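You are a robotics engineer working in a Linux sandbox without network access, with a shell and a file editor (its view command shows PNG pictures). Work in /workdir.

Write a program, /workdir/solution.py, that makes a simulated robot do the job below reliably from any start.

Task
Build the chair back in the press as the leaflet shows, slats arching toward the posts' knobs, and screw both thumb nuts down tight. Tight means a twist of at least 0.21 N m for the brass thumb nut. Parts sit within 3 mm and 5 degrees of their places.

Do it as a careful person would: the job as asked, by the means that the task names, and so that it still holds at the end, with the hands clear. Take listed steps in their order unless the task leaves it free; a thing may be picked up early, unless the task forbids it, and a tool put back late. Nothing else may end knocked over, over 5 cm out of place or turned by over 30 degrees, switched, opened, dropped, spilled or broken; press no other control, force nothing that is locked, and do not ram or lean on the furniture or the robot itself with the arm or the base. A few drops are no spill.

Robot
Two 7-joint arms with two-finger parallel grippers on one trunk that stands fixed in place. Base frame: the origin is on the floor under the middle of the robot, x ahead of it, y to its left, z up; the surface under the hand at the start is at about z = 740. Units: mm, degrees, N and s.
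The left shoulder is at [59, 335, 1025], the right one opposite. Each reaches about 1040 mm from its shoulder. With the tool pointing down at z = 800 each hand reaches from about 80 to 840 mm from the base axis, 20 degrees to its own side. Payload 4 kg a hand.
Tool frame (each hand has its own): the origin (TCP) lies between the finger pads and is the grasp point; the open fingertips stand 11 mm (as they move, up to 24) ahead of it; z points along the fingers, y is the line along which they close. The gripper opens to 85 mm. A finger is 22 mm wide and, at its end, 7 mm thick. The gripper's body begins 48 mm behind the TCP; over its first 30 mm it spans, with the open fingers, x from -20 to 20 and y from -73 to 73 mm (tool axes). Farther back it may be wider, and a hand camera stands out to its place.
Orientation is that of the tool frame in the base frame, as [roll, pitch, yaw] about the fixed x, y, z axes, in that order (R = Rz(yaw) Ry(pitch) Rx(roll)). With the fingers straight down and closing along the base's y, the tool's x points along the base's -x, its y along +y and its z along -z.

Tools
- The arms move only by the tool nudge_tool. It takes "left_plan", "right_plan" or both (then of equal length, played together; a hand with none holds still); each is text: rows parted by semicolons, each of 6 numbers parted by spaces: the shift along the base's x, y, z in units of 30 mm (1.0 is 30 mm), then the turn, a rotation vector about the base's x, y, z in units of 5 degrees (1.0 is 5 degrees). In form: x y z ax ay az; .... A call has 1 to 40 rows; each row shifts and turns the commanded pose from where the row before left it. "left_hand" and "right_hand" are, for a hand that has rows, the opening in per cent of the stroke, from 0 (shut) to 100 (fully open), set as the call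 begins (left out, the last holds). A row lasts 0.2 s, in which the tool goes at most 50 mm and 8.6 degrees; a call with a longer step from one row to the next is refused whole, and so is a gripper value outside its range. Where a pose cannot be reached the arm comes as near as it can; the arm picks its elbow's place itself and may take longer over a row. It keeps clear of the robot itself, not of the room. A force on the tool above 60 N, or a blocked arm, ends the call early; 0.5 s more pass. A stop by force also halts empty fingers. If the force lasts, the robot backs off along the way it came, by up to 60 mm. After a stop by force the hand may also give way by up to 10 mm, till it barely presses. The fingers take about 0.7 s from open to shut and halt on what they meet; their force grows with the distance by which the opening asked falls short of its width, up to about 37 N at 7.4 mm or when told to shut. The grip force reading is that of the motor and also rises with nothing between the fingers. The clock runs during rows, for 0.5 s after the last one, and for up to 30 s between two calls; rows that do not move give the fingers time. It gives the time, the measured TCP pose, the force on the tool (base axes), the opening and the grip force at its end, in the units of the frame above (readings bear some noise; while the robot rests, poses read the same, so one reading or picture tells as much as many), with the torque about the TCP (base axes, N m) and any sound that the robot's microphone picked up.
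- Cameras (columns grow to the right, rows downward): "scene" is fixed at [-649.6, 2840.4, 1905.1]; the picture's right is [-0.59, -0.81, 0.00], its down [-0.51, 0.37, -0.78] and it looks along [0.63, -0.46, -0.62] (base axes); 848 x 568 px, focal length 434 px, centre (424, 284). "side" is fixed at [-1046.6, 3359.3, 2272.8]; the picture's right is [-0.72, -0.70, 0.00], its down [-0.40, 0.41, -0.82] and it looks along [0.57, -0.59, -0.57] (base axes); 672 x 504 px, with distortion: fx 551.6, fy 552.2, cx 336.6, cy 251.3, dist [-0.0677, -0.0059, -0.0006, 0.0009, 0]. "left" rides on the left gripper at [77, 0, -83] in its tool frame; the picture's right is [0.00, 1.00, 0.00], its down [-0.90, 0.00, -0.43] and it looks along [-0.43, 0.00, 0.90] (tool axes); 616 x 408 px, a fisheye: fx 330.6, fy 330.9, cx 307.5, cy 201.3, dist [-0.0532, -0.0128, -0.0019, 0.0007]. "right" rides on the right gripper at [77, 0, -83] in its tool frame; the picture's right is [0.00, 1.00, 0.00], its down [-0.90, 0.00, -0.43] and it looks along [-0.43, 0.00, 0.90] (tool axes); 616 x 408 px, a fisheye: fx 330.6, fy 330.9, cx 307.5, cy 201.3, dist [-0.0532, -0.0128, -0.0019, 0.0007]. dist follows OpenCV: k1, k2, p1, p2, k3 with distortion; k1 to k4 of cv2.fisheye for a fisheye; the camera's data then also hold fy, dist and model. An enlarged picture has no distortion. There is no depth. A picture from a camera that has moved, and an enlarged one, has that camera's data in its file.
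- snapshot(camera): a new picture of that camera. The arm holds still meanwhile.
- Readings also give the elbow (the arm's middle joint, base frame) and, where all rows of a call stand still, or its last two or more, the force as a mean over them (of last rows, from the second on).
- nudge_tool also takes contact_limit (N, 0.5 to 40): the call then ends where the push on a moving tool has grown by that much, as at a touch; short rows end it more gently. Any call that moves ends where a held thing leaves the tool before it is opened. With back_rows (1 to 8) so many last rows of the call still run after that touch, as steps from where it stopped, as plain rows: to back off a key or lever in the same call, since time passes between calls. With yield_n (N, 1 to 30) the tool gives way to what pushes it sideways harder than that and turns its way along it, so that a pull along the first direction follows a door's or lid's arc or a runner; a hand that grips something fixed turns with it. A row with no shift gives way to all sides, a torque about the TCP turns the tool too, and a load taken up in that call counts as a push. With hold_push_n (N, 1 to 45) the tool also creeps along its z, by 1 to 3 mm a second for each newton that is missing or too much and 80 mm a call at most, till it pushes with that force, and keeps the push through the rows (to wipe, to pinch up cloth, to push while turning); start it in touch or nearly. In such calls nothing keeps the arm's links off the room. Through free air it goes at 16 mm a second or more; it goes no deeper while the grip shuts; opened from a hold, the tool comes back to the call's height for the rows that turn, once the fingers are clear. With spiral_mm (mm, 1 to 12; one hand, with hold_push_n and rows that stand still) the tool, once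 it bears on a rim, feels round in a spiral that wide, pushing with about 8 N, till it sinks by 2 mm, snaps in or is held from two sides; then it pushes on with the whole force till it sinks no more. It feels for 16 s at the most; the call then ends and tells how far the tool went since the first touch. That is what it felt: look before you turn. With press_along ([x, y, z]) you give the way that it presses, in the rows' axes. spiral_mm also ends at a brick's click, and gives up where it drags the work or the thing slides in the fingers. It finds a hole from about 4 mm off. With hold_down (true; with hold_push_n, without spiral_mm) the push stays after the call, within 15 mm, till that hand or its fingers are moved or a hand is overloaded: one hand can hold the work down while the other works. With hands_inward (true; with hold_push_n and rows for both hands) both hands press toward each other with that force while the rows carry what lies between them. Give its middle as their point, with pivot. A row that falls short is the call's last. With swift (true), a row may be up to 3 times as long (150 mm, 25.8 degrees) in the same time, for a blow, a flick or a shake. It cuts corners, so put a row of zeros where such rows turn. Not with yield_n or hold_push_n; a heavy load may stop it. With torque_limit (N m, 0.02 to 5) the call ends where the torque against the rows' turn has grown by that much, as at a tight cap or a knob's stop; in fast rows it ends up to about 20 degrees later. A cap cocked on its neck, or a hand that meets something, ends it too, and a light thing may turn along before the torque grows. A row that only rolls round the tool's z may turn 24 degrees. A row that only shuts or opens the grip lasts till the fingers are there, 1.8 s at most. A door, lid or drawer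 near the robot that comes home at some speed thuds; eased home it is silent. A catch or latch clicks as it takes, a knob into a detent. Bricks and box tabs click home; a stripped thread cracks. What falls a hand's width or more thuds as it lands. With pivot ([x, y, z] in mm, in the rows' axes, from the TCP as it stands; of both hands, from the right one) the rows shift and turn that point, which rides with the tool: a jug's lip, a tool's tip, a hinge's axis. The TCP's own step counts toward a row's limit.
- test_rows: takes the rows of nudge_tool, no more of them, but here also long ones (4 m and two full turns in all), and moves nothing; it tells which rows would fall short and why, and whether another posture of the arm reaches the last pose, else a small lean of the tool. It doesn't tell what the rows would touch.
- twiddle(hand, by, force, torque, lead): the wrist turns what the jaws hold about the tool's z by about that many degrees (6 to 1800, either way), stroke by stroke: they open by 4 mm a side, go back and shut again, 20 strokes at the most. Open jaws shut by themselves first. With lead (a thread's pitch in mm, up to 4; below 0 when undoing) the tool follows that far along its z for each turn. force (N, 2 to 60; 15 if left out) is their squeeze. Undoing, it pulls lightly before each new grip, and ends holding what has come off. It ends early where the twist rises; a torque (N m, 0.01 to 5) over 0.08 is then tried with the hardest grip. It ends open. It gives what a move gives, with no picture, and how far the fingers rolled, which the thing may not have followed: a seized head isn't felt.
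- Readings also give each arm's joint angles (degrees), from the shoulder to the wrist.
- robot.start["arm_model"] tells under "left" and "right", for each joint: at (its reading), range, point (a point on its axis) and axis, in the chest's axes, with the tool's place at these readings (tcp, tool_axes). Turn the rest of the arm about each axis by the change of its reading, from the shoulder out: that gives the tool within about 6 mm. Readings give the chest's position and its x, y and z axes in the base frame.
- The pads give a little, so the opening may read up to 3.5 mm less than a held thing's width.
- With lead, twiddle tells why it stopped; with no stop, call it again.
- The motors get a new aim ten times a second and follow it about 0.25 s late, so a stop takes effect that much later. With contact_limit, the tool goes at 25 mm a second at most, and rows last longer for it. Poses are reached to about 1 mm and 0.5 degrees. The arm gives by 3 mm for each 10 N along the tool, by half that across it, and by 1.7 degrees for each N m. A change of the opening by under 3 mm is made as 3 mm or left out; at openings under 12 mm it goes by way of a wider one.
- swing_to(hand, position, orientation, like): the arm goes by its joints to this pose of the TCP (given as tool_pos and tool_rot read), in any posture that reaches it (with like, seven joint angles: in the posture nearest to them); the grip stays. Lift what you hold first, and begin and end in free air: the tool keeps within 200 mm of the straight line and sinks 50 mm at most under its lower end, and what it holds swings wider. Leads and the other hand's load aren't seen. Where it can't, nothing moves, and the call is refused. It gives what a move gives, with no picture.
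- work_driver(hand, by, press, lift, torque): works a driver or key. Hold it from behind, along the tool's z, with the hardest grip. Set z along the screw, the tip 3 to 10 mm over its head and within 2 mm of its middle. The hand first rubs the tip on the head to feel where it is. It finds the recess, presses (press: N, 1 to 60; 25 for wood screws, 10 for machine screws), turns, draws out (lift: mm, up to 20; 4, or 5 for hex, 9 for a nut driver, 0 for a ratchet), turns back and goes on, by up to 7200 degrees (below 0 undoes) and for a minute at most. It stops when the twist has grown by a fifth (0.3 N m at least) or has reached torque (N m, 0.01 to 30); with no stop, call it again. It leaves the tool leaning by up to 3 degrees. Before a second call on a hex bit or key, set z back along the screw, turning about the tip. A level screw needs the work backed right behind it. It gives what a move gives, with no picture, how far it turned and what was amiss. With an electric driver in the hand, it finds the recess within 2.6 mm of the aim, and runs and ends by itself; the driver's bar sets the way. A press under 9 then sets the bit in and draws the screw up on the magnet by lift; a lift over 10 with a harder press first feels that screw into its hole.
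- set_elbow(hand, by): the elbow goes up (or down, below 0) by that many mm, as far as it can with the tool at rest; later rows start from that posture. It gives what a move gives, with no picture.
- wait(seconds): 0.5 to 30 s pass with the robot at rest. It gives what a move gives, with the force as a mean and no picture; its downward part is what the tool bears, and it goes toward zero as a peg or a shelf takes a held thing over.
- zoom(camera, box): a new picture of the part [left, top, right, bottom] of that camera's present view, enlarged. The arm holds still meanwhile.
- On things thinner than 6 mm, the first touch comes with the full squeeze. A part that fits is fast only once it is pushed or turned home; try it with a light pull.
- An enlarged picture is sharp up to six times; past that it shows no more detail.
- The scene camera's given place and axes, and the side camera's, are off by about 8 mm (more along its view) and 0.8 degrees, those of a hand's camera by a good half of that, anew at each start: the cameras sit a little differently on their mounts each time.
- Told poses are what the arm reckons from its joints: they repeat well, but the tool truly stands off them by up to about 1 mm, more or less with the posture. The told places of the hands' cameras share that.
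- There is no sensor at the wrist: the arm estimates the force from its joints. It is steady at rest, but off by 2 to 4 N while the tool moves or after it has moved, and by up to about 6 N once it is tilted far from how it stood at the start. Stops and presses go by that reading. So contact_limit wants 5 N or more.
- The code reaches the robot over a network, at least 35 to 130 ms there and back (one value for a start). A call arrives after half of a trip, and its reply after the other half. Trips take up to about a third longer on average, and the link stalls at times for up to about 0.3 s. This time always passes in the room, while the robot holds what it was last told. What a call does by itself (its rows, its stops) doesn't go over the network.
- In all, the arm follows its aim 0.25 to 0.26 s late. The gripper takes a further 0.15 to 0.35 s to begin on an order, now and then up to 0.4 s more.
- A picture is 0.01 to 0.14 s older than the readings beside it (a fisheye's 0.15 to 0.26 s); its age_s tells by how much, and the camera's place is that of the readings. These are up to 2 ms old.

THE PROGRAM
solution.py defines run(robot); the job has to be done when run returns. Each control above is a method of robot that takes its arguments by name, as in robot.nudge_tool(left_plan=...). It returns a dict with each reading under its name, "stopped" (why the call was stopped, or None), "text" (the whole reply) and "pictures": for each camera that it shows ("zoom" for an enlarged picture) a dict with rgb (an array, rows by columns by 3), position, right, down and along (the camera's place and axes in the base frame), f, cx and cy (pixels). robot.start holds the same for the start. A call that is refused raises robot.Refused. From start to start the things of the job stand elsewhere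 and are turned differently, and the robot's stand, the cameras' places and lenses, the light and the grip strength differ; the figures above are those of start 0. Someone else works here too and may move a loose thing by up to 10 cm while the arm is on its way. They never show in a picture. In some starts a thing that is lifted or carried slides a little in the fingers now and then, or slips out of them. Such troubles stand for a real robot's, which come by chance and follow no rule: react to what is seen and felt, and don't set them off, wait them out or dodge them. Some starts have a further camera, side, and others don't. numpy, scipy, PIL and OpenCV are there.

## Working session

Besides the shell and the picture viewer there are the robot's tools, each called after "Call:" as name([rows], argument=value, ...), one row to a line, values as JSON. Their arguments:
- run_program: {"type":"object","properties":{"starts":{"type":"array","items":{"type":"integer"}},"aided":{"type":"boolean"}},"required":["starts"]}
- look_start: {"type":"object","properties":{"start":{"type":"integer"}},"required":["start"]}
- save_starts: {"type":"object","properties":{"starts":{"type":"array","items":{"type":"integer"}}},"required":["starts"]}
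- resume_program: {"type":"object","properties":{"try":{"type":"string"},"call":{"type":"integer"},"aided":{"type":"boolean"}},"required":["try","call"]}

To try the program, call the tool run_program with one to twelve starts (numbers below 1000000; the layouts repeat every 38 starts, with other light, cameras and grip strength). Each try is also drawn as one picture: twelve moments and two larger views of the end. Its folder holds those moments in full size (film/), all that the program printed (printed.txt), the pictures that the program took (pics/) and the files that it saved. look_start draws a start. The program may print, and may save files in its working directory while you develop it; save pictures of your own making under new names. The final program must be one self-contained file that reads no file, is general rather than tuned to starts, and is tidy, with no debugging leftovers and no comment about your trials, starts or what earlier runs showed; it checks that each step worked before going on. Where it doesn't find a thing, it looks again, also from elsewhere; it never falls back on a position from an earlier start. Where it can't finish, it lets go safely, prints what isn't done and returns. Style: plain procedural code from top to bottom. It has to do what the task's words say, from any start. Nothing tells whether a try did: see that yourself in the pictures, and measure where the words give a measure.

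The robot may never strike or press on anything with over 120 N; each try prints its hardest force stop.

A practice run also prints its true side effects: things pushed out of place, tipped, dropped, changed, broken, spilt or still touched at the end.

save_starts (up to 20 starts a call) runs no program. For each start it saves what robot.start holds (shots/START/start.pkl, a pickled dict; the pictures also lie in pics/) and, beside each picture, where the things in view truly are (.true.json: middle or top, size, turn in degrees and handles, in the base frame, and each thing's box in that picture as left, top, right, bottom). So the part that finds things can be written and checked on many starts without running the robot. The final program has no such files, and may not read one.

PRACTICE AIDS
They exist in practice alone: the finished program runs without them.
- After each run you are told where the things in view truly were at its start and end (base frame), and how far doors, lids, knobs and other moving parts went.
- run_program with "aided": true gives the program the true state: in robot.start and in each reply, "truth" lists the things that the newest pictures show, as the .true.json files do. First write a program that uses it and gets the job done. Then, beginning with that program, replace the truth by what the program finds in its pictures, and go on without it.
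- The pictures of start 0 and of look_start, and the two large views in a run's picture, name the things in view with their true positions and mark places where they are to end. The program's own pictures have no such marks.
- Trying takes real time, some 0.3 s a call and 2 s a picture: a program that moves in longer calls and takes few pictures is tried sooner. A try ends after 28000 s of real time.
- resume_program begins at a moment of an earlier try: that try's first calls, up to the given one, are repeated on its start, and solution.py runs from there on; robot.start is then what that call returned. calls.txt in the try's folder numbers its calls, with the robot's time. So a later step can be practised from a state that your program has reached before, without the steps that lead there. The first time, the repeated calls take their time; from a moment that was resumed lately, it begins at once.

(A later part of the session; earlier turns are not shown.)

```bash
cd /workdir; cat src/h_survey.py
```

```text
# ---------------------------------------------------------------- the survey

WAYS = np.eye(6)
BENCH = (280, -600), (950, 560)
VIEWS = [("left", (-280, 40, 200, 480), (-0.35, -0.1, 1)), ("right", (-300, -40, -260, 260), (-0.1, -0.1, 1)),
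         ("right", (-330, 110, -470, -170), (-0.25, 0.25, 1)), ("right", (-40, 150, -450, 0), (-0.2, 0, 1)),
         ("left", (-330, -40, -150, 400), (0, 0.3, 1)), ("left", (-100, 150, 0, 500), (-0.3, 0, 1))]
RIDERS = {      # name -> the thing that a part stands on, and its pose on that
    **{f"rung {k}": ("rack", shift(-32.8, 55 * (k - 1), 78)) for k in range(3)},
    **{f"slat {k}": ("rack", shift(32.8, 55 * (k - 1), 78)) for k in range(3)},
    **{f"washer {k}": ("rest", shift(70 * k - 35, 0, 16.5)) for k in range(2)}}
NAMES = ["rack", "bar", "post 0", "post 1", "rest", "saddle 0", "saddle 1", "nut 0", "nut 1", *RIDERS]
LAST_SEEN = {}      # name -> the last pose of a thing that went astray
FALLEN = set()      # the kinds of parts that may lie upset, or on other things


def hand_for(y):
    return "left" if y > 0 else "right"


def close_up(hand, name, pose):
    return enlarge(hand, in_sight(hand, part_of(name), pose, things_but(name)))


def on_table(spread, angle):
    """The ways in which a thing that stands on something level may be off."""
    return WAYS[[0, 1, 5]] * np.array([[spread], [spread], [angle]])


def across_view(shot, point, spread):
    """The two shifts that a picture shows well."""
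    ray = unit(point - camera_of(shot)[:3, 3])
    aside = unit(np.cross(ray, camera_of(shot)[:3, 1]))
    return np.c_[[aside, np.cross(ray, aside)], np.zeros((2, 3))] * spread


def centre_camera(hand, shots, spread):
    """Find where a camera sits on its mount from pictures of its own open fingers."""
    axes = (shots[0]["tool"] @ LENS[hand]["mount"])[:3, :3].T
    bare = [dict(shot, arms=shot["arms"][:0]) for shot in shots]
    pose = fit(PARTS["fingers"], shots[0]["tool"], bare, np.c_[axes, np.zeros((3, 3))] * np.array(spread)[:, None])[0]
    MOUNT_ERROR[hand][:3] += axes @ (shots[0]["tool"] - pose)[:3, 3]


def calibrate(finger_shots, press_shots):
    """Fit the press's place and both cameras' mounts together; each picture may be off a little by itself."""
    press = THINGS["press"]
    slips = [fit(PARTS["press"], press, [shot], across_view(shot, press[:3, 3], 9), scanned=2)[0] - press
             for shot in press_shots]
    state = np.r_[MOUNT_ERROR["right"], MOUNT_ERROR["left"], np.zeros(3), np.array(slips)[:, :3, 3].ravel()]
    spread = np.r_[np.tile([6, 6, 6, 0.5, 0.5, 0.5], 2), 30, 30, 5, np.full(3 * len(slips), 0.4)]
    for width in (1.5, 1.0, 0.7, 0.5, 0.4, 0.3):
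        normal, pull = np.diag(1 / spread ** 2), -state / spread ** 2
        for k, shot in enumerate(press_shots + finger_shots):
            mount = 6 * HANDS.index(shot["hand"])
            if k < len(slips):
                thing = PARTS["press"]
                pose = nudged(press, state[12:15] @ on_table(1, 1) + state[15 + 3 * k:][:3] @ WAYS[:3])
                ways = zip([12, 13, 14, *range(15 + 3 * k, 18 + 3 * k)], WAYS[[0, 1, 5, 0, 1, 2]])
            else:
                thing, pose, ways, shot = PARTS["fingers"], shot["tool"], [], dict(shot, arms=shot["arms"][:0])
            profile = edge_profiles(thing, pose, shot, (), 4.0)
            if profile:
                slope = np.zeros((len(profile["local"]), len(state)))
                for column, way in ways:
                    slope[:, column] = offsets_of(profile, nudged(pose, 0.01 * way)) * 100
                for column, way in enumerate(WAYS, mount):
                    slope[:, column] = offsets_of(profile, pose, MOUNT_ERROR[shot["hand"]] + 0.01 * way) * 100
                way, weight = pull_of(profile, np.zeros(len(slope)), width * (1 if k < len(slips) else 0.4))
                normal, pull = normal + slope.T @ (slope * weight[:, None]), pull + slope.T @ (way * weight)
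        state = state + np.linalg.solve(normal, pull)
        MOUNT_ERROR.update(right=state[:6], left=state[6:12])
    THINGS["press"] = nudged(press, state[12:15] @ on_table(1, 1))


def find_press():
    """Find the press, and learn from it and from the fingers how the cameras truly sit."""
    wide, fingers = [], []
    for hand in HANDS:
        AIM[hand], shot = tool(hand), first_shot(hand)
        centre_camera(hand, [shot], (9, 9, 14))
        points = PARTS["fingers"]["points"]
        close = [zoomed for side in (1, -1)
                 for zoomed in enlarge(hand, apply(tool(hand), points[points[:, 1] * side > 0]), 4)]
        centre_camera(hand, close, (2.5, 2.5, 4))
        wide, fingers = wide + [shot], fingers + close
    THINGS["press"] = next(spot("press", wide, *BENCH, [], 0))
    for _ in range(4):
        guess, close = THINGS["press"], []
        for hand, toward in itertools.product(HANDS, ((-0.5, 0.6, 1), (-0.3, -0.1, 1))):
            half = apply(guess, box(-40, 40, -60 * SIDE[hand], 270 * SIDE[hand], 0, 30))
            if look_at(hand, half, np.multiply(toward, (1, SIDE[hand], 1)), 360):
                wide.append(snapshot(hand))
                close += enlarge(hand, half)
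        THINGS["press"] = next(spot("press", wide, *BENCH, [], 0.55), guess)
        if close and THINGS["press"] is not guess and size(gap(guess, THINGS["press"])[:3]) < 25:
            for _ in range(2):
                calibrate(fingers, close)
            corners = apply(THINGS["press"], [(45, -480, 0), (280, 180, 0)])[:, :2]
            THINGS["leaflet"] = next(spot("leaflet", wide, *corners, things_but(), 0))
            return
        wide = wide[-4:]
    raise Trouble("did not find the press")


def loaded(name):
    """A thing's shape together with the parts that still ride on it."""
    riders = [(part_of(rider), pose) for rider, (carrier, pose) in RIDERS.items() if carrier == name]
    return joined([(part_of(name), np.eye(4))] + riders)


def riders_of(name):
    return [rider for rider, (carrier, _) in RIDERS.items() if carrier == name]


def note(name, pose):
    THINGS[name] = pose
    THINGS.update({rider: pose @ RIDERS[rider][1] for rider in riders_of(name)})


def forget(name):
    for each in [name] + riders_of(name):
        LAST_SEEN[each] = THINGS.pop(each)


def forget_round(pose, radius):
    """Forget the places of the loose things near a pose."""
    for name in set(NAMES) & set(THINGS) - set(BUILT) - set(RIDERS):
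        if size(gap(THINGS[name], pose)[:3]) < radius:
            forget(name)


def missing():
    return [name for name in NAMES if name not in THINGS and name not in RIDERS]


def vacant(place):
    """Whether a place lies on the bench and is not taken by anything known."""
    x, y, _ = apply(inv(THINGS["press"]), place[:3, 3])
    return -345 < x < 260 and y > -490 and room_for(place[None, None, :3, 3], np.zeros(1), solid_blocks())[0] > 8


def fits_at(hand, name, stance, place, ways, others):
    """Closer pictures of a place where an outline was spotted, and fits of a thing that lies there in each of the ways.

    The best fit comes first. A long outline may be well off along its length."""
    thing, slide = loaded(name), 36 if span_of(name) > 150 else 6
    shots = enlarge(hand, np.vstack([apply(place @ way, thing["points"][::7]) for way in ways]), slide / 2 + 6)
    free = on_table(6, min(15, 2 * OUTLINES[stance].step))
    free[:2, :3] = slide * place[:3, 0], 6 * place[:3, 1]
    return shots, sorted((fit(thing, place @ way, shots, free, others) for way in ways), key=lambda result: -result[2])


def recognise(hand, name, place):
    """The pose of a thing whose outline seems to lie at a place, if a closer look bears that out."""
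    thing, whole, ways = loaded(name), planned_shot(hand), LYING[kind_of(name)]
    points = np.vstack([apply(place @ way, thing["points"][::7]) for way in ways])
    eye = camera_of(whole)[:3, 3]
    if (in_picture(whole, points) & ~behind(points, eye, whole["arms"])).mean() < 0.9:
        return None
    if hidden(points, eye, things_but()).mean() > 0.35:
        return None
    pose, sure, evidence = fits_at(hand, name, kind_of(name), place, ways, things_but())[1][0]
    return pose if sure > SURE and evidence > (40 if span_of(name) > 150 else 12) else None


def survey():
    """Find the things that are laid out as usual, from one viewpoint after another, first round where they were."""
    views = [(hand, apply(THINGS["press"], box(*area, 0, 0)), toward, 480) for hand, area, toward in VIEWS] * 3
    for x, y in [LAST_SEEN[name][:2, 3] for name in missing() if name in LAST_SEEN][:1]:
        views.insert(0, (hand_for(y), box(-110, 110, -110, 110, 0, 0) + (x, y, TABLE), (-0.2, 0, 1), 400))
    shots = []
    for count, (hand, points, toward, distance) in enumerate(views):
        names = [name for name in missing() if kind_of(name) in set(LYING) - FALLEN]
        if not names:
            return
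        if count > len(VIEWS):
            toward = toward + CHANCE.normal(0, 0.35, 3) * (1, 1, 0)
            park(OTHER[hand])
        if not look_at(hand, points, toward, distance):
            continue
        shots = shots[-2:] + [snapshot(hand)]
        low, high = points.min(axis=0)[:2] - 200, points.max(axis=0)[:2] + 200
        for kind in dict.fromkeys(kind_of(name) for name in names):
            wanted = [name for name in names if kind_of(name) == kind]
            long_ones_missing = {"bar", "post 0", "post 1"} & set(missing())
            if kind in ("rest", "saddle", "nut") and long_ones_missing and count < len(VIEWS):
                break
            places = filter(vacant, spot(kind, shots, low, high, things_but(), 0.45 if count < len(VIEWS) else 0.3))
            for place in itertools.islice(places, len(wanted) + 1 + count // len(VIEWS)):
                pose = recognise(hand, wanted[0], place) if wanted else None
                if pose is not None:
                    note(wanted.pop(0), pose)


def look_for(name, pose, shots):
    """A part's pose in the pictures, if it is seen at about the given one; else None."""
    def ways(spread):
        return WAYS * np.array([[4], [4], [spread]] + [[min(8, 200 / span_of(name))]] * 3)

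    pose, sure, evidence = fit_near_or_far(part_of(name), pose, shots, ways, things_but(name))
    return pose if sure > (0.15 if evidence > 50 else SURE) else None


def known_at(name, pose):
    """Whether another part of the same kind is known to be at about this pose."""
    return any(kind_of(other) == kind_of(name) and size(gap(pose, THINGS[other])[:3]) < 5 for other in THINGS)


def glimpse(hand, name, stance, place):
    """The evidence for a fallen part at a place in closer pictures, its likeliest poses there, and those pictures."""
    shots, fits = fits_at(hand, name, stance, place, stances_of(name)[stance], ())
    return fits[0][2], [pose for pose, _, _ in fits[:4]], shots


def examine(hand, name, place, poses, shots):
    """Look at a glimpsed part from another side, which tells how high and how tilted it lies; its pose, or None."""
    thing, ray = part_of(name), unit(camera_of(shots[0])[:3, 3] - place[:3, 3])
    points = np.vstack([apply(shift(*rise * ray) @ pose, thing["points"][::15]) for pose in poses for rise in (0, 30)])
    sides = place[:3, :3] @ ring(1, 1, sides=8).T
    for side in sorted(sides.T, key=lambda side: unit(side) @ ray + abs(side @ place[:3, 0]) / 4 + side[0] / 5):
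        if look_at(hand, points, side, 280) and unit(camera_of(planned_shot(hand))[:3, 3] - place[:3, 3]) @ ray < 0.87:
            break
    shots, results = shots + enlarge(hand, points), []
    along = unit(place[:3, 0] - (place[:3, 0] @ ray) * ray)
    axes = np.array([along, np.cross(ray, along), ray])
    shifts, turns = np.c_[axes, np.zeros((3, 3))], np.c_[np.zeros((3, 3)), axes]
    tilt = min(25, 1500 / span_of(name))
    for flat in poses:
        pose = fit(thing, shift(*15 * ray) @ flat, shots, [20 * shifts[2], tilt * turns[1], 25 * turns[0]])[0]
        fine = np.vstack([4 * shifts[:2], tilt / 4 * turns[1:], 2 * shifts[2], 6 * turns[0]])
        pose, sure, evidence = fit(thing, pose, shots, fine, things_but())
        points = apply(pose, thing["points"])
        possible = (points[:, 2].min() > TABLE - 7 and not known_at(name, pose)
                    and room_for(points[None], np.zeros(len(points)), solid_blocks()) > -5)
        lies_flat = place[2, 3] == TABLE and pose[2, 3] < flat[2, 3] + 4
        results.append((evidence, sure > SURE and possible, flat if lies_flat else pose))
    _, good, pose = max(results, key=lambda result: result[0])
    return pose if good else None


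def look_round(name, pose):
    """Look with both hands for a part that may sit askew at about a pose; gives its pose, or None."""
    thing, shots = part_of(name), []
    for hand in sorted(HANDS, key=lambda hand: -SIDE[hand] * pose[1, 3]):
        if watch(hand, far_end(name, pose, hand), (-0.8, 0.7, 1)):
            shots += enlarge(hand, in_sight(hand, thing, pose, things_but(name)), 20)
    seated = look_for(name, pose, shots)
    if seated is not None and sits(name, seated, pose, 4):
        return seated
    spokes = thing["points"] @ pose[:3, :3].T
    steps = np.array([260 / np.linalg.norm(np.cross(spokes, axis), axis=1).max() for axis in np.eye(3)])
    tilts = np.array(sorted(itertools.product(range(-6, 7), range(-6, 7), [0]), key=size)) * steps
    ways = WAYS * np.r_[9, 9, 14, steps / 2][:, None]
    fits = [fit(thing, nudged(pose, np.r_[0, 0, 0, tilt]), shots, ways, things_but(name))
            for tilt in tilts[np.linalg.norm(tilts, axis=1) < 26][:35]]
    pose, sure, _ = max(fits, key=lambda result: result[2])
    return pose if sure > SURE else None


def look_about(hand, name, middle):
    """Look for a fallen part round a point, on the table or at that point's height; gives its pose, or None."""
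    shots, corners, glimpses = [snapshot(hand)], (middle[:2] - (200, 280), middle[:2] + (200, 280)), []
    for stance in stances_of(name):
        places = list(itertools.islice(spot(stance, shots, *corners, things_but(), 0.4, True, middle[2]), 30))
        count = 1 if stance != kind_of(name) else 3
        places = places[:count] + list(filter(vacant, places[count:]))[:count]
        glimpses += [(place, *glimpse(hand, name, stance, place)) for place in places]
    glimpses = [each for each in glimpses if each[1] > 10 and not known_at(name, each[2][0])]
    for place, _, poses, shots in sorted(glimpses, key=lambda each: -each[1])[:4]:
        pose = examine(hand, name, place, poses, shots)
        if pose is not None:
            return pose
    return None


def hunt(name):
    """Find a part that may have fallen: in a place that it was near, then farther and farther round that."""
    press, last = THINGS["press"], LAST_SEEN.get(name, THINGS["press"])
    places = [press @ step.place for step in STEPS if step.kind == kind_of(name) and not part_at(step)]
    places = [place for place in places if size(gap(place, last)[:2]) < 45] + [last] * (name in LAST_SEEN)
    pose = look_round(name, places[0]) if places else None
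    below = np.r_[last[:2, 3], TABLE]
    middles = [(x, y, 0) for x in (-260, -100, 60) for y in range(-380, 521, 225)]
    top = max((apply(THINGS[each], part_of(each)["points"])[:, 2].max() for each in BUILT), default=TABLE)
    middles += [(0, y, top - TABLE - 12) for y in (-130, 130) if top > TABLE]
    middles = sorted(apply(press, middles), key=lambda middle: size((middle - below)[:2]))
    for count, middle in enumerate([below] * 2 + middles * 2):
        hand = hand_for(middle[1] + CHANCE.normal(0, 100))
        toward = (-0.2, 0, 1) + CHANCE.normal(0, 0.3 * (count > 0), 3) * (1, 1, 0)
        if pose is None and park(OTHER[hand]) and look_at(hand, middle + box(-90, 90, -130, 130, 0, 0), toward, 400):
            pose = look_about(hand, name, middle)
    if pose is None:
        forget_round(press, np.inf)      # it may have been taken for something else
        raise Trouble(f"did not find a {kind_of(name)}")
    note(name, pose)


def dark_holes(pose, shots):
    """How many of a post's six holes show darker than the wood on either side of them; too few count as none."""
    points = apply(pose, [[(x + step, 0, 13.5) for step in (0, -22, 22)] for x in RUNG_HOLES + SLAT_SLOTS])
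    dark = np.zeros(len(points), bool)
    for shot in shots:
        view = unit(camera_of(shot)[:3, 3] - points[:, 0])
        seen = in_picture(shot, points).all(axis=1) & (view @ pose[:3, 2] > 0.3)
        columns, rows = project(shot, points[seen]).round().astype(int).transpose(2, 0, 1)
        tone = shot["tone"][rows, columns].mean(axis=2)
        dark[seen] |= tone[:, 0] < tone[:, 1:].min(axis=1) - 0.3
    return dark.sum() * (dark.sum() > 3)


def look_over(name):
    """Look at a post from both sides, to make sure which face has the holes and which end the knob.

    Where no holes are seen, they face down."""
    pose, hand = THINGS[name], hand_for(THINGS[name][1, 3])
    poses = [pose @ shift(-17) @ turn(z=z) @ turn(x=x) @ shift(17) for z in (0, 180) for x in range(0, 360, 90)]
    points, worth = apply(pose, box(-241, 207, -14, 14, -14, 14)), np.zeros(len(poses))
    for side in (1, -1):
        if look_at(hand, points, UP + 0.7 * side * np.cross(UP, pose[:3, 0]), 380):
            shots = enlarge(hand, np.vstack([apply(each, PARTS["post"]["points"][::7]) for each in poses[::4]]))
            fits = [fit(PARTS["post"], each, shots, on_table(5, 1), things_but(name)) for each in poses]
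            worth += [evidence + 40 * dark_holes(each, shots) - 30 * each[2, 2] for each, _, evidence in fits]
    THINGS[name] = poses[np.argmax(worth)]


def search():
    """Find all things whose places are not known."""
    posts = [name for name in missing() if kind_of(name) == "post"]
    survey()
    for name in missing():
        if kind_of(name) not in UPSET:
            raise Trouble(f"did not find the {kind_of(name)} that holds small parts")
        hunt(name)
    for name in posts:
        look_over(name)
```

```bash
cd /workdir; cat src/i_carry.py
```

```text
# ---------------------------------------------------------------- taking a part

BUILT = {}      # name -> step, for the parts that are in their places
HELD = {}       # the plan for the part that is in a hand
PEEK = 25.0     # how far above the start of its last descent a part is held while it is measured


def still_there(name, hand, point):
    """Measure a loose part's pose anew by what a hand sees of it round a point; tells whether it is still there."""
    for each in [RIDERS[name][0], name] if name in RIDERS else [name]:
        thing, others = loaded(each), things_but(each, *riders_of(each))
        if each not in RIDERS:
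            points = in_sight(hand, thing, THINGS[each], others)
            shots = enlarge(hand, points[np.linalg.norm(points - point, axis=1) < 290])
        spread = 1.5 if each in RIDERS else 6
        ways = on_table(spread, min(15, 50 * spread / span_of(each)))
        pose, sure, evidence = fit(thing, THINGS[each], shots, ways, others)
        if sure < SURE - 0.07 and evidence < 25:
            forget(each)
            RIDERS.pop(each, None)
            return False
        note(each, pose)
    return True


def plan_drag(name):
    """The hand, the tool's pose on a part's top and the shift that bring the part where there is more room."""
    thing, pose, blocks = part_of(name), THINGS[name], blocks_but(name)
    points = apply(pose, thing["points"][::3])
    top, rim = np.r_[pose[:2, 3], points[:, 2].max()], points[points[:, 2] > TABLE + 2.5]
    shifts, walls = np.vstack([ring(length, 0) for length in (15, 28)]), blocks[1:]
    spare = np.array([room_for(rim + share * shifts[:, None], np.zeros(len(rim)), walls)
                      for share in (0, 0.15, 0.4, 0.7, 1)])
    middle = apply(THINGS["press"], (-190, 0, 0))[:2]
    worth = np.minimum(spare[-1], 45) - np.linalg.norm(top[:2] + shifts[:, :2] - middle, axis=1) / 4
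    worth[spare.min(axis=0) < min(spare[0, 0] - 0.3, 3)] = -np.inf
    step, options = shifts[np.argmax(worth)], []
    for hand, heading, pitch in itertools.product(HANDS, range(-180, 180, 15), (0, 10, 20, 30, 40)):
        touch = aim(top, heading, pitch) @ shift(x=10 * (pitch > 0), z=-fingertip(0))
        poses = np.array([shift(*share * step) @ touch for share in (0, 0.5, 1)] + [touch @ shift(z=-BACK_OFF)])
        if np.isfinite(worth.max()) and 270 < stretch(hand, poses).min() and stretch(hand, poses).max() < 725:
            cost = pitch / 10 - min(hand_room(shift(z=8) @ poses, 0, walls).min(), 10) + facing(hand, poses)[0]
            options.append((cost + max(0, -SIDE[hand] * top[1]) / 100, hand, poses[0]))
    for _, hand, touch in sorted(options, key=lambda option: option[0])[:25]:
        path = [touch @ shift(z=-BACK_OFF), shift(z=8) @ touch, shift(*step + 8 * UP) @ touch]
        if np.isfinite(best_track(hand, path, 0, blocks)[0]):
            return hand, path, step
    raise Trouble(f"found no way to take a {kind_of(name)}")


def drag(name):
    """Draw a part that cannot be gripped where it lies into the open, with the fingertips pressed on its top."""
    MISSED.pop(name, None)
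    hand, path, step = plan_drag(name)
    go(hand, path, 0, name)
    grip(hand, 0)
    move(hand, path[1:2], 80)
    move(hand, [shift(z=-12) @ AIM[hand]], 10, contact_limit=5)
    move(hand, [], rest=3, hold_push_n=8, press_along=[0, 0, -1])
    move(hand, [shift(*step) @ AIM[hand]], 20, hold_push_n=8, press_along=[0, 0, -1])
    AIM[hand] = tool(hand)
    move(hand, [shift(z=15) @ AIM[hand], shift(z=15) @ AIM[hand] @ shift(z=-BACK_OFF)], 100)
    forget(name)


def close_on(name, hand, path, width, wide):
    """Bring the open fingers round a part along a path and shut them; gives how the part lay off its known place."""
    before, other, eyes = THINGS[name], OTHER[hand], [(hand, path[1][:3, 3])]
    track, end = go(hand, path, wide, name), far_end(name, before, other)
    if span_of(name) > 100 and watch(other, end, CHANCE.normal((0, 0.5, 1), (0.2, 0.1, 0)), track[::2]):
        eyes.insert(0, (other, end + 100 * unit(end - before[:3, 3])))
    grip(hand, wide)
    if not all(still_there(name, *eye) for eye in eyes):
        raise Trouble(f"the {kind_of(name)} is not where it was")
    thin = apply(before, part_of(name)["points"])[:, 2].max() < TABLE + 8
    pick = shift(z=-1.5 * thin) @ THINGS[name] @ inv(before) @ path[1]
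    move_exactly(hand, pick @ shift(z=-45), 50)
    blocked = move(hand, [AIM[hand] @ shift(z=45)], 25, contact_limit=10) and size(gap(tool(hand), pick)[:3]) > 2.5
    if not blocked:
        grip(hand, 0)
    if blocked or not -4 < opening(hand) - width < 2.5:
        grip(hand, wide)
        move(hand, [AIM[hand] @ shift(z=-BACK_OFF)], 100)
        forget_round(before, 200)
        MISSED.setdefault(name, []).append(pick)
        raise Trouble(f"could not get hold of the {kind_of(name)}")
    MISSED.pop(name, None)
    return THINGS[name] @ inv(before)


def roll_over(name, hand, path, after):
    """Tip a long part over an edge, so that it comes to rest on its next face."""
    width = ROLLS[kind_of(name)].width
    offset = close_on(name, hand, path, width, width + 7)
    move(hand, [offset @ pose for pose in path[2:-1]], 15, rest=2)
    grip(hand, width + 7)
    move(hand, [offset @ path[-1]], 60)
    THINGS[name] = offset @ after
    FALLEN.add(kind_of(name))


def take(plan):
    """Pick up a part as planned."""
    name, hand, balls = plan["name"], plan["hand"], part_of(plan["name"])["balls"]
    close_on(name, hand, pick_path(plan["pick"]), plan["width"], plan["pick width"])
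    LOAD[hand] = np.c_[apply(plan["held"], balls[:, :3]), balls[:, 3]]
    HELD.update(plan, origin=THINGS[name], seat=RIDERS.pop(name, None))
    TURNING.pop(name, None)
    forget(name)
    move(hand, [shift(z=LIFT) @ AIM[hand]], 80)
    keep_hold()


def holding():
    return opening(HELD["hand"]) > HELD["width"] - 4.5


def keep_hold():
    if not holding():
        raise Trouble(f"the {kind_of(HELD['name'])} slipped out of the fingers")


# ---------------------------------------------------------------- putting a part in its place


def landmarks(step, point):
    """The edges of what has been built, round a point, by which a step's part is lined up."""
    return joined([(part_of(name), shift(*-point) @ THINGS[name])
                   for name in ["press", *BUILT] if kind_of(name) in step.marks], step.radius)


def peeks(step, hover, point):
    """Tool poses above the hover pose, those first from which the part in the hand hides least of its place."""
    hand, name = HELD["hand"], HELD["name"]
    poses = np.array([shift(*offset) @ hover for offset in [PEEK * UP, *ring(32, PEEK, sides=8)]])
    marks, blocks = landmarks(step, point), blocks_but()
    seen = [len(in_sight(hand, marks, shift(*point), things_but() + [(part_of(name), pose @ HELD["held"])], pose))
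            for pose in poses] * np.r_[1.2, np.ones(8)]
    spare = np.minimum(room_for(carried(poses, LOAD[hand]), LOAD[hand][:, 3], blocks),
                       hand_room(poses, opening(hand), blocks))
    return [poses[k] for k in np.argsort(-seen) if spare[k] > min(10, spare[0] - 1)]


def bearings(step, hand, point):
    """How far the things round a point stand off their places as a hand's camera sees them, and its pictures."""
    held = part_of(HELD["name"]), tool(HELD["hand"]) @ HELD["held"]
    marks, others = landmarks(step, point), things_but() + [held]
    own = in_sight(hand, *held, things_but())
    own = own[np.linalg.norm(own - point, axis=1) < 190]
    shots = enlarge(hand, np.vstack([in_sight(hand, marks, shift(*point), others), own]))
    ways = WAYS[[0, 1, 2, 5]] * np.array([[4], [4], [1], [0.5]])
    found, sure, evidence = fit(marks, shift(*point), shots, ways, others, scanned=2)
    if step.kind == "saddle":
        found[1, 3] = point[1]
    return found @ shift(*-point) if sure > SURE - 0.07 and evidence > 5 else np.eye(4), shots


def measure_hold(shots):
    """Fit the held part to the pictures, and note how it sits in the hand; tells whether that could be made out."""
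    hand, name = HELD["hand"], HELD["name"]
    pose, (x, y, z) = tool(hand) @ HELD["held"], tool(hand)[:3, :3].T

    def ways(slide):
        spins = min(3 * slide, 100 * slide / span_of(name)) * y, 0.6 * x, 0.6 * z
        turns = [np.r_[np.cross(np.radians(spin), pose[:3, 3] - tool(hand)[:3, 3]), spin] for spin in spins]
        return [np.r_[slide * x, 0, 0, 0], np.r_[slide * z, 0, 0, 0], *turns, np.r_[0.5 * y, 0, 0, 0]]

    found, sure, _ = fit_near_or_far(part_of(name), pose, shots, ways, things_but())
    if sure > SURE - 0.12:
        HELD["held"] = inv(tool(hand)) @ found
    return sure > SURE - 0.12


def pictures_of(name, pose, eyes):
    """Pictures of a part; `eyes` gives for each hand the point to look round and the correction of its camera."""
    shots = []
    for hand, (point, correction) in eyes.items():
        points = in_sight(hand, part_of(name), inv(correction) @ pose, things_but(name))
        shots += [dict(shot, told=correction @ shot["told"])
                  for shot in enlarge(hand, points[np.linalg.norm(points - point, axis=1) < 190], 14)]
    return shots


def sits(name, pose, goal, sideways):
    """Whether a part is down at its goal, the right way round, and no more than so far to the side."""
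    step = gap(goal, alike_nearest(name, pose, goal))
    across = np.ptp(apply(goal, part_of(name)["points"])[:, :2], axis=0)
    rise = step[2] + np.radians(np.abs(step[4:2:-1]) @ across / 2)
    return -7 < rise < 5 and size(step[:2]) < sideways and size(step[3:5]) < 8 and abs(step[5]) < 20


def circling(start, end, radii, rows):
    """Poses from one to another that go round in small level ellipses on the way."""
    return [nudged(start, gap(start, end) * k / rows) if k in (0, rows) else
            shift(*radii * ring(min(1, k / 4, (rows - k) / 4), 0, sides=6)[k % 6, :2])
            @ nudged(start, gap(start, end) * k / rows) for k in range(rows + 1)]


def sink(hand, descent, wobble, force):
    """Lower the tool; past the mouth of a hole it goes in small circles, or a tenon would stick on the chamfer."""
    top = AIM[hand]
    circles = circling(shift(z=-4) @ top, shift(z=-11) @ top, wobble, 35) if wobble else []
    move(hand, [*circles, shift(z=-descent - 2) @ top], 25, rest=1, contact_limit=force)


def line_up(step, goal, attempt):
    """Bring the held part over its goal and measure both; gives where the goal is seen, and the cameras that watch."""
    hand, other, name = HELD["hand"], OTHER[HELD["hand"]], HELD["name"]
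    point = np.r_[goal[:2, 3], apply(goal, part_of(name)["points"])[:, 2].min()]
    way, width, blocks = place_path(goal @ inv(HELD["held"]), step.descent), HELD["place width"], blocks_but()
    spots = [pose for pose in peeks(step, way[0], point)
             if np.isfinite(best_track(hand, [pose] + way, width, blocks)[0])]
    peek = spots[attempt % len(spots)] if spots else way[0]
    if attempt and can_follow(hand, [peek] + way, width, blocks):
        move(hand, [peek], 80, rest=1)
        track = joints(hand)[None]
    else:
        track = go(hand, [peek] + way, width, name)
    keep_hold()
    if step.after_audit and (attempt or NOW.pop("heard", None)):
        audit(other)
    end = far_end(name, goal, other)
    own = unit((camera_of(planned_shot(hand))[:3, 3] - end) * (1, SIDE[other], 0))
    sides = sorted(ring(1, 0.75)[8:14], key=lambda side: abs(own @ side) + abs(side.sum() - 0.75) / 3)
    watched = (span_of(name) > 25 or attempt) and any(watch(other, end, side, track[::2])
                                                      for side in np.roll(sides, -attempt, 0)[::2])
    offset, shots = bearings(step, hand, point)
    eyes = {hand: (point, np.eye(4))}
    if watched:
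        theirs, more = bearings(step, other, end)
        eyes[other] = end, offset @ inv(theirs)
        shots += [dict(shot, told=eyes[other][1] @ shot["told"]) for shot in more]
    return measure_hold(shots), offset, eyes


def slide_on(goal, eyes):
    """Work the bar onto both rods and down them; tells whether it got there, or else brings it up again.

    While one end is caught on a rod's tip the bar tips in the fingers; it is then levelled and tried anew. A bar
    that is held leaning goes only a little way on, and slides down by itself when it is let go."""
    hand, ways = HELD["hand"], WAYS[[2, 3, 0, 1, 5]] * np.array([[3], [4], [2], [1.5], [0.5]])
    level = shift(z=-3) @ AIM[hand] @ HELD["held"]
    for reach in (2.5, 3.5, 4.5):
        for depth, radii, rows, force in ((15, (reach, 1.3), 56, 30), (37, 0.8, 36, 22)):
            move(hand, circling(AIM[hand], shift(z=-depth) @ AIM[hand], radii, rows), 25, rest=2, contact_limit=force)
            pose = tool(hand) @ HELD["held"]
            found = fit(PARTS["bar"], pose, pictures_of("bar", pose, eyes), ways, things_but(), scanned=2)[0]
            HELD["held"] = inv(tool(hand)) @ nudged(pose, gap(pose, found) * (0, 0, 1, 1, 0, 0))
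            rise = apply(found, [(x, 0, 0) for x in RODS])[:, 2].max() - goal[2, 3]
            if not holding() or rise < (39 if abs(goal[2, 2]) < 0.997 else 14):
                return True
            if rise > 39:
                break
        move(hand, circling(AIM[hand], level @ inv(HELD["held"]), 0.8, 36), 25, rest=1)
    return False


def goes_in(step, goal, eyes, attempt):
    """Lower the held part from above its goal; tells whether it came down there."""
    hand, name = HELD["hand"], HELD["name"]
    if step.kind == "bar":
        return slide_on(goal, eyes)
    sink(hand, step.descent, step.wobble, 9 + 2 * attempt)
    if not holding():
        return True
    measure_hold(pictures_of(name, tool(hand) @ HELD["held"], eyes))
    return sits(name, tool(hand) @ HELD["held"], goal, 6)


def put(step):
    """Lower the held part into its place, lined up by what the cameras see, and let go of it there."""
    hand, name, goal = HELD["hand"], HELD["name"], HELD["goal"]
    for attempt in range(5):
        measured, offset, eyes = line_up(step, goal, attempt)
        if measured or attempt > 1:
            hover = shift(z=step.descent) @ offset @ goal @ inv(HELD["held"])
            move_exactly(hand, hover, span_of(name))
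            if goes_in(step, offset @ goal, eyes, attempt):
                break
            move(hand, [shift(z=hover[2, 3] + PEEK - AIM[hand][2, 3]) @ AIM[hand]], 50, rest=1)
    else:
        raise Trouble(f"the {kind_of(name)} would not go into its place")
    let_go(HELD["place width"])
    LAST_SEEN[name] = goal = alike_nearest(name, THINGS["press"] @ step.place, goal)
    pose = look_for(name, offset @ goal, pictures_of(name, offset @ goal, eyes))
    if pose is not None and sits(name, pose, offset @ goal, 4):
        THINGS[name], BUILT[name] = goal, step
    else:
        FALLEN.add(step.kind)


def let_go(width):
    hand = HELD["hand"]
    grip(hand, width)
    LOAD[hand] = NOTHING
    HELD.clear()
    move(hand, [AIM[hand] @ shift(z=-BACK_OFF)], 100, rest=1)


def on_press(name, pose):
    """Whether a part at this pose is in the way of what is built on the press."""
    x, y, z = apply(inv(THINGS["press"]) @ pose, part_of(name)["points"]).T
    return ((np.abs(x) < 32) & (np.abs(y) < 270) & (z > 45)).any()


def way_down(goal):
    """The tool's path for laying the held part down at a pose; its last few millimetres are left to the touch."""
    return place_path(shift(z=8) @ goal @ inv(HELD["held"]), LIFT - 8)


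def set_down(goal, width):
    """Lay the held part down at a pose on the table, or stand it where it stood."""
    hand, name = HELD["hand"], HELD["name"]
    go(hand, way_down(goal), width, name)
    keep_hold()
    move_exactly(hand, shift(z=20) @ goal @ inv(HELD["held"]), span_of(name))
    sink(hand, 22, 1.5 * (goal[2, 3] > TABLE + 50), 6)
    THINGS[name] = goal
    let_go(width)


def put_back():
    """Put the held part back where it was, or else anywhere on the table."""
    hand, name, width, origin, seat = (HELD[key] for key in ("hand", "name", "pick width", "origin", "seat"))
    keep_hold()
    if can_follow(hand, [shift(z=LIFT) @ AIM[hand]], width, blocks_but()):
        move(hand, [shift(z=LIFT) @ AIM[hand]], 80)
    goals = [origin] * (not on_press(name, origin)) + [goal for way in ways_of(name) for goal in stopovers(name, way)]
    for goal in goals:
        if best_track(hand, way_down(goal), width, blocks_but())[1] is not None:
            set_down(goal, width)
            if seat and goal is origin:
                RIDERS[name] = seat
            return
    raise Trouble(f"found no place to lay a {kind_of(name)} down")


def free_hand():
    """After a mishap, put the held part down, or note where it fell."""
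    hand, name = HELD["hand"], HELD["name"]
    try:
        put_back()
    except Trouble:
        if holding():
            move(hand, [shift(z=TABLE - AIM[hand][2, 3]) @ AIM[hand]], 25, contact_limit=6)
        pose = tool(hand) @ HELD["held"]
        if size(gap(pose, HELD["origin"])[:3]) > LIFT + 5:
            LAST_SEEN[name] = pose
        FALLEN.add(kind_of(name))
        let_go(HELD["pick width"])


def audit(hand):
    """Look over the chair's parts that have been placed; one that is not seen in its place counts as astray."""
    names = [name for name in BUILT if kind_of(name) in ("post", "rung", "slat", "saddle")]
    points = apply(THINGS["press"], box(-15, 15, -200, 180, 30, 200))
    for toward in ((-1, 0.25 * SIDE[hand], 0.7), (-1, -0.3 * SIDE[hand], 1.2)):
        if names and look_at(hand, points, toward, 400):
            poses = [look_for(name, THINGS[name], close_up(hand, name, THINGS[name])) for name in names]
            names = [name for name, pose in zip(names, poses) if pose is None or not sits(name, pose, THINGS[name], 6)]
    for name in names:
        FALLEN.add(BUILT.pop(name).kind)
        forget(name)
    if names:
        raise Trouble(f"a {kind_of(names[0])} is not in its place")


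def part_at(step):
    return next((name for name, each in BUILT.items() if each is step), None)


def loose(kind=None):
    return [name for name in NAMES if name not in BUILT and kind in (None, kind_of(name))]


def take_stock(step):
    """Count as built what sits in a place as high as the step's; if that stays empty, all above has to come off."""
    for each in STEPS:
        place, rise = THINGS["press"] @ each.place, (each.place - step.place)[2, 3]
        for name in loose(each.kind):
            if abs(rise) < 1 and not part_at(each) and sits(name, THINGS[name], place, 5):
                THINGS[name], BUILT[name] = alike_nearest(name, place, THINGS[name]), each
    if not part_at(step):
        higher = [name for name, each in BUILT.items() if (each.place - step.place)[2, 3] > 1]
        if any(TURNING[name]["sunk"] > 0.5 for name in higher if name in TURNING):
            raise Trouble(f"a {step.kind} is out of its place under the nuts")
        for name in higher:
            del BUILT[name]


def goal_of(step, name):
    """The pose to which a part is brought; the bar leans if the arms are too short to hold it level over the rods."""
    goal = shift(z=step.fall) @ THINGS["press"] @ step.place
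    for lean in (0, 6, 9, 12, 14) if step.kind == "bar" else ():
        leaning = nudged(goal, np.array([-lean / 10, 0, 0, 0, -lean, 0]))
        if choose_grasp(name, leaning, leaning, step.descent + PEEK, part_of(name)["grasps"]):
            return leaning
    return goal


def install(step):
    """Put a part in a step's place, or else move one that is in the way, or that cannot be taken there as it lies."""
    astray = sorted((name for name in loose() if on_press(name, THINGS[name])), key=lambda name: THINGS[name][2, 3])
    names = astray[-1:] or loose(step.kind)
    own = next(each for each in [step] + STEPS if each.kind == kind_of(names[0]) and not part_at(each))
    goal, drop = goal_of(own, names[0]), own.descent + PEEK
    lying = [name for name in names if THINGS[name][2, 3] < TABLE + 40 and name not in RIDERS]
    for name in lying:
        if len(MISSED.get(name, ())) > 1:
            return drag(name)
    if own is step:
        plans = [choose_grasp(name, THINGS[name], goal, drop, part_of(name)["grasps"]) for name in names]
        plans = [plan for plan in plans if plan] or [plan_move(name, THINGS[name], goal, drop) for name in names]
        if any(plans):
            take(min(filter(None, plans), key=lambda plan: plan["cost"]))
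            return put(step)
    name = min(names, key=lambda name: round(upset(name, THINGS[name], goal) / 45) + CHANCE.random())
    if roll := plan_roll(name, THINGS[name], goal, drop):
        roll_over(name, *roll)
    elif plan := plan_stopover(name, goal, drop):
        take(plan)
        set_down(plan["goal"], plan["place width"])
    elif name in lying:
        drag(name)
    else:
        raise Trouble(f"found no way to take a {own.kind} to its place")
```

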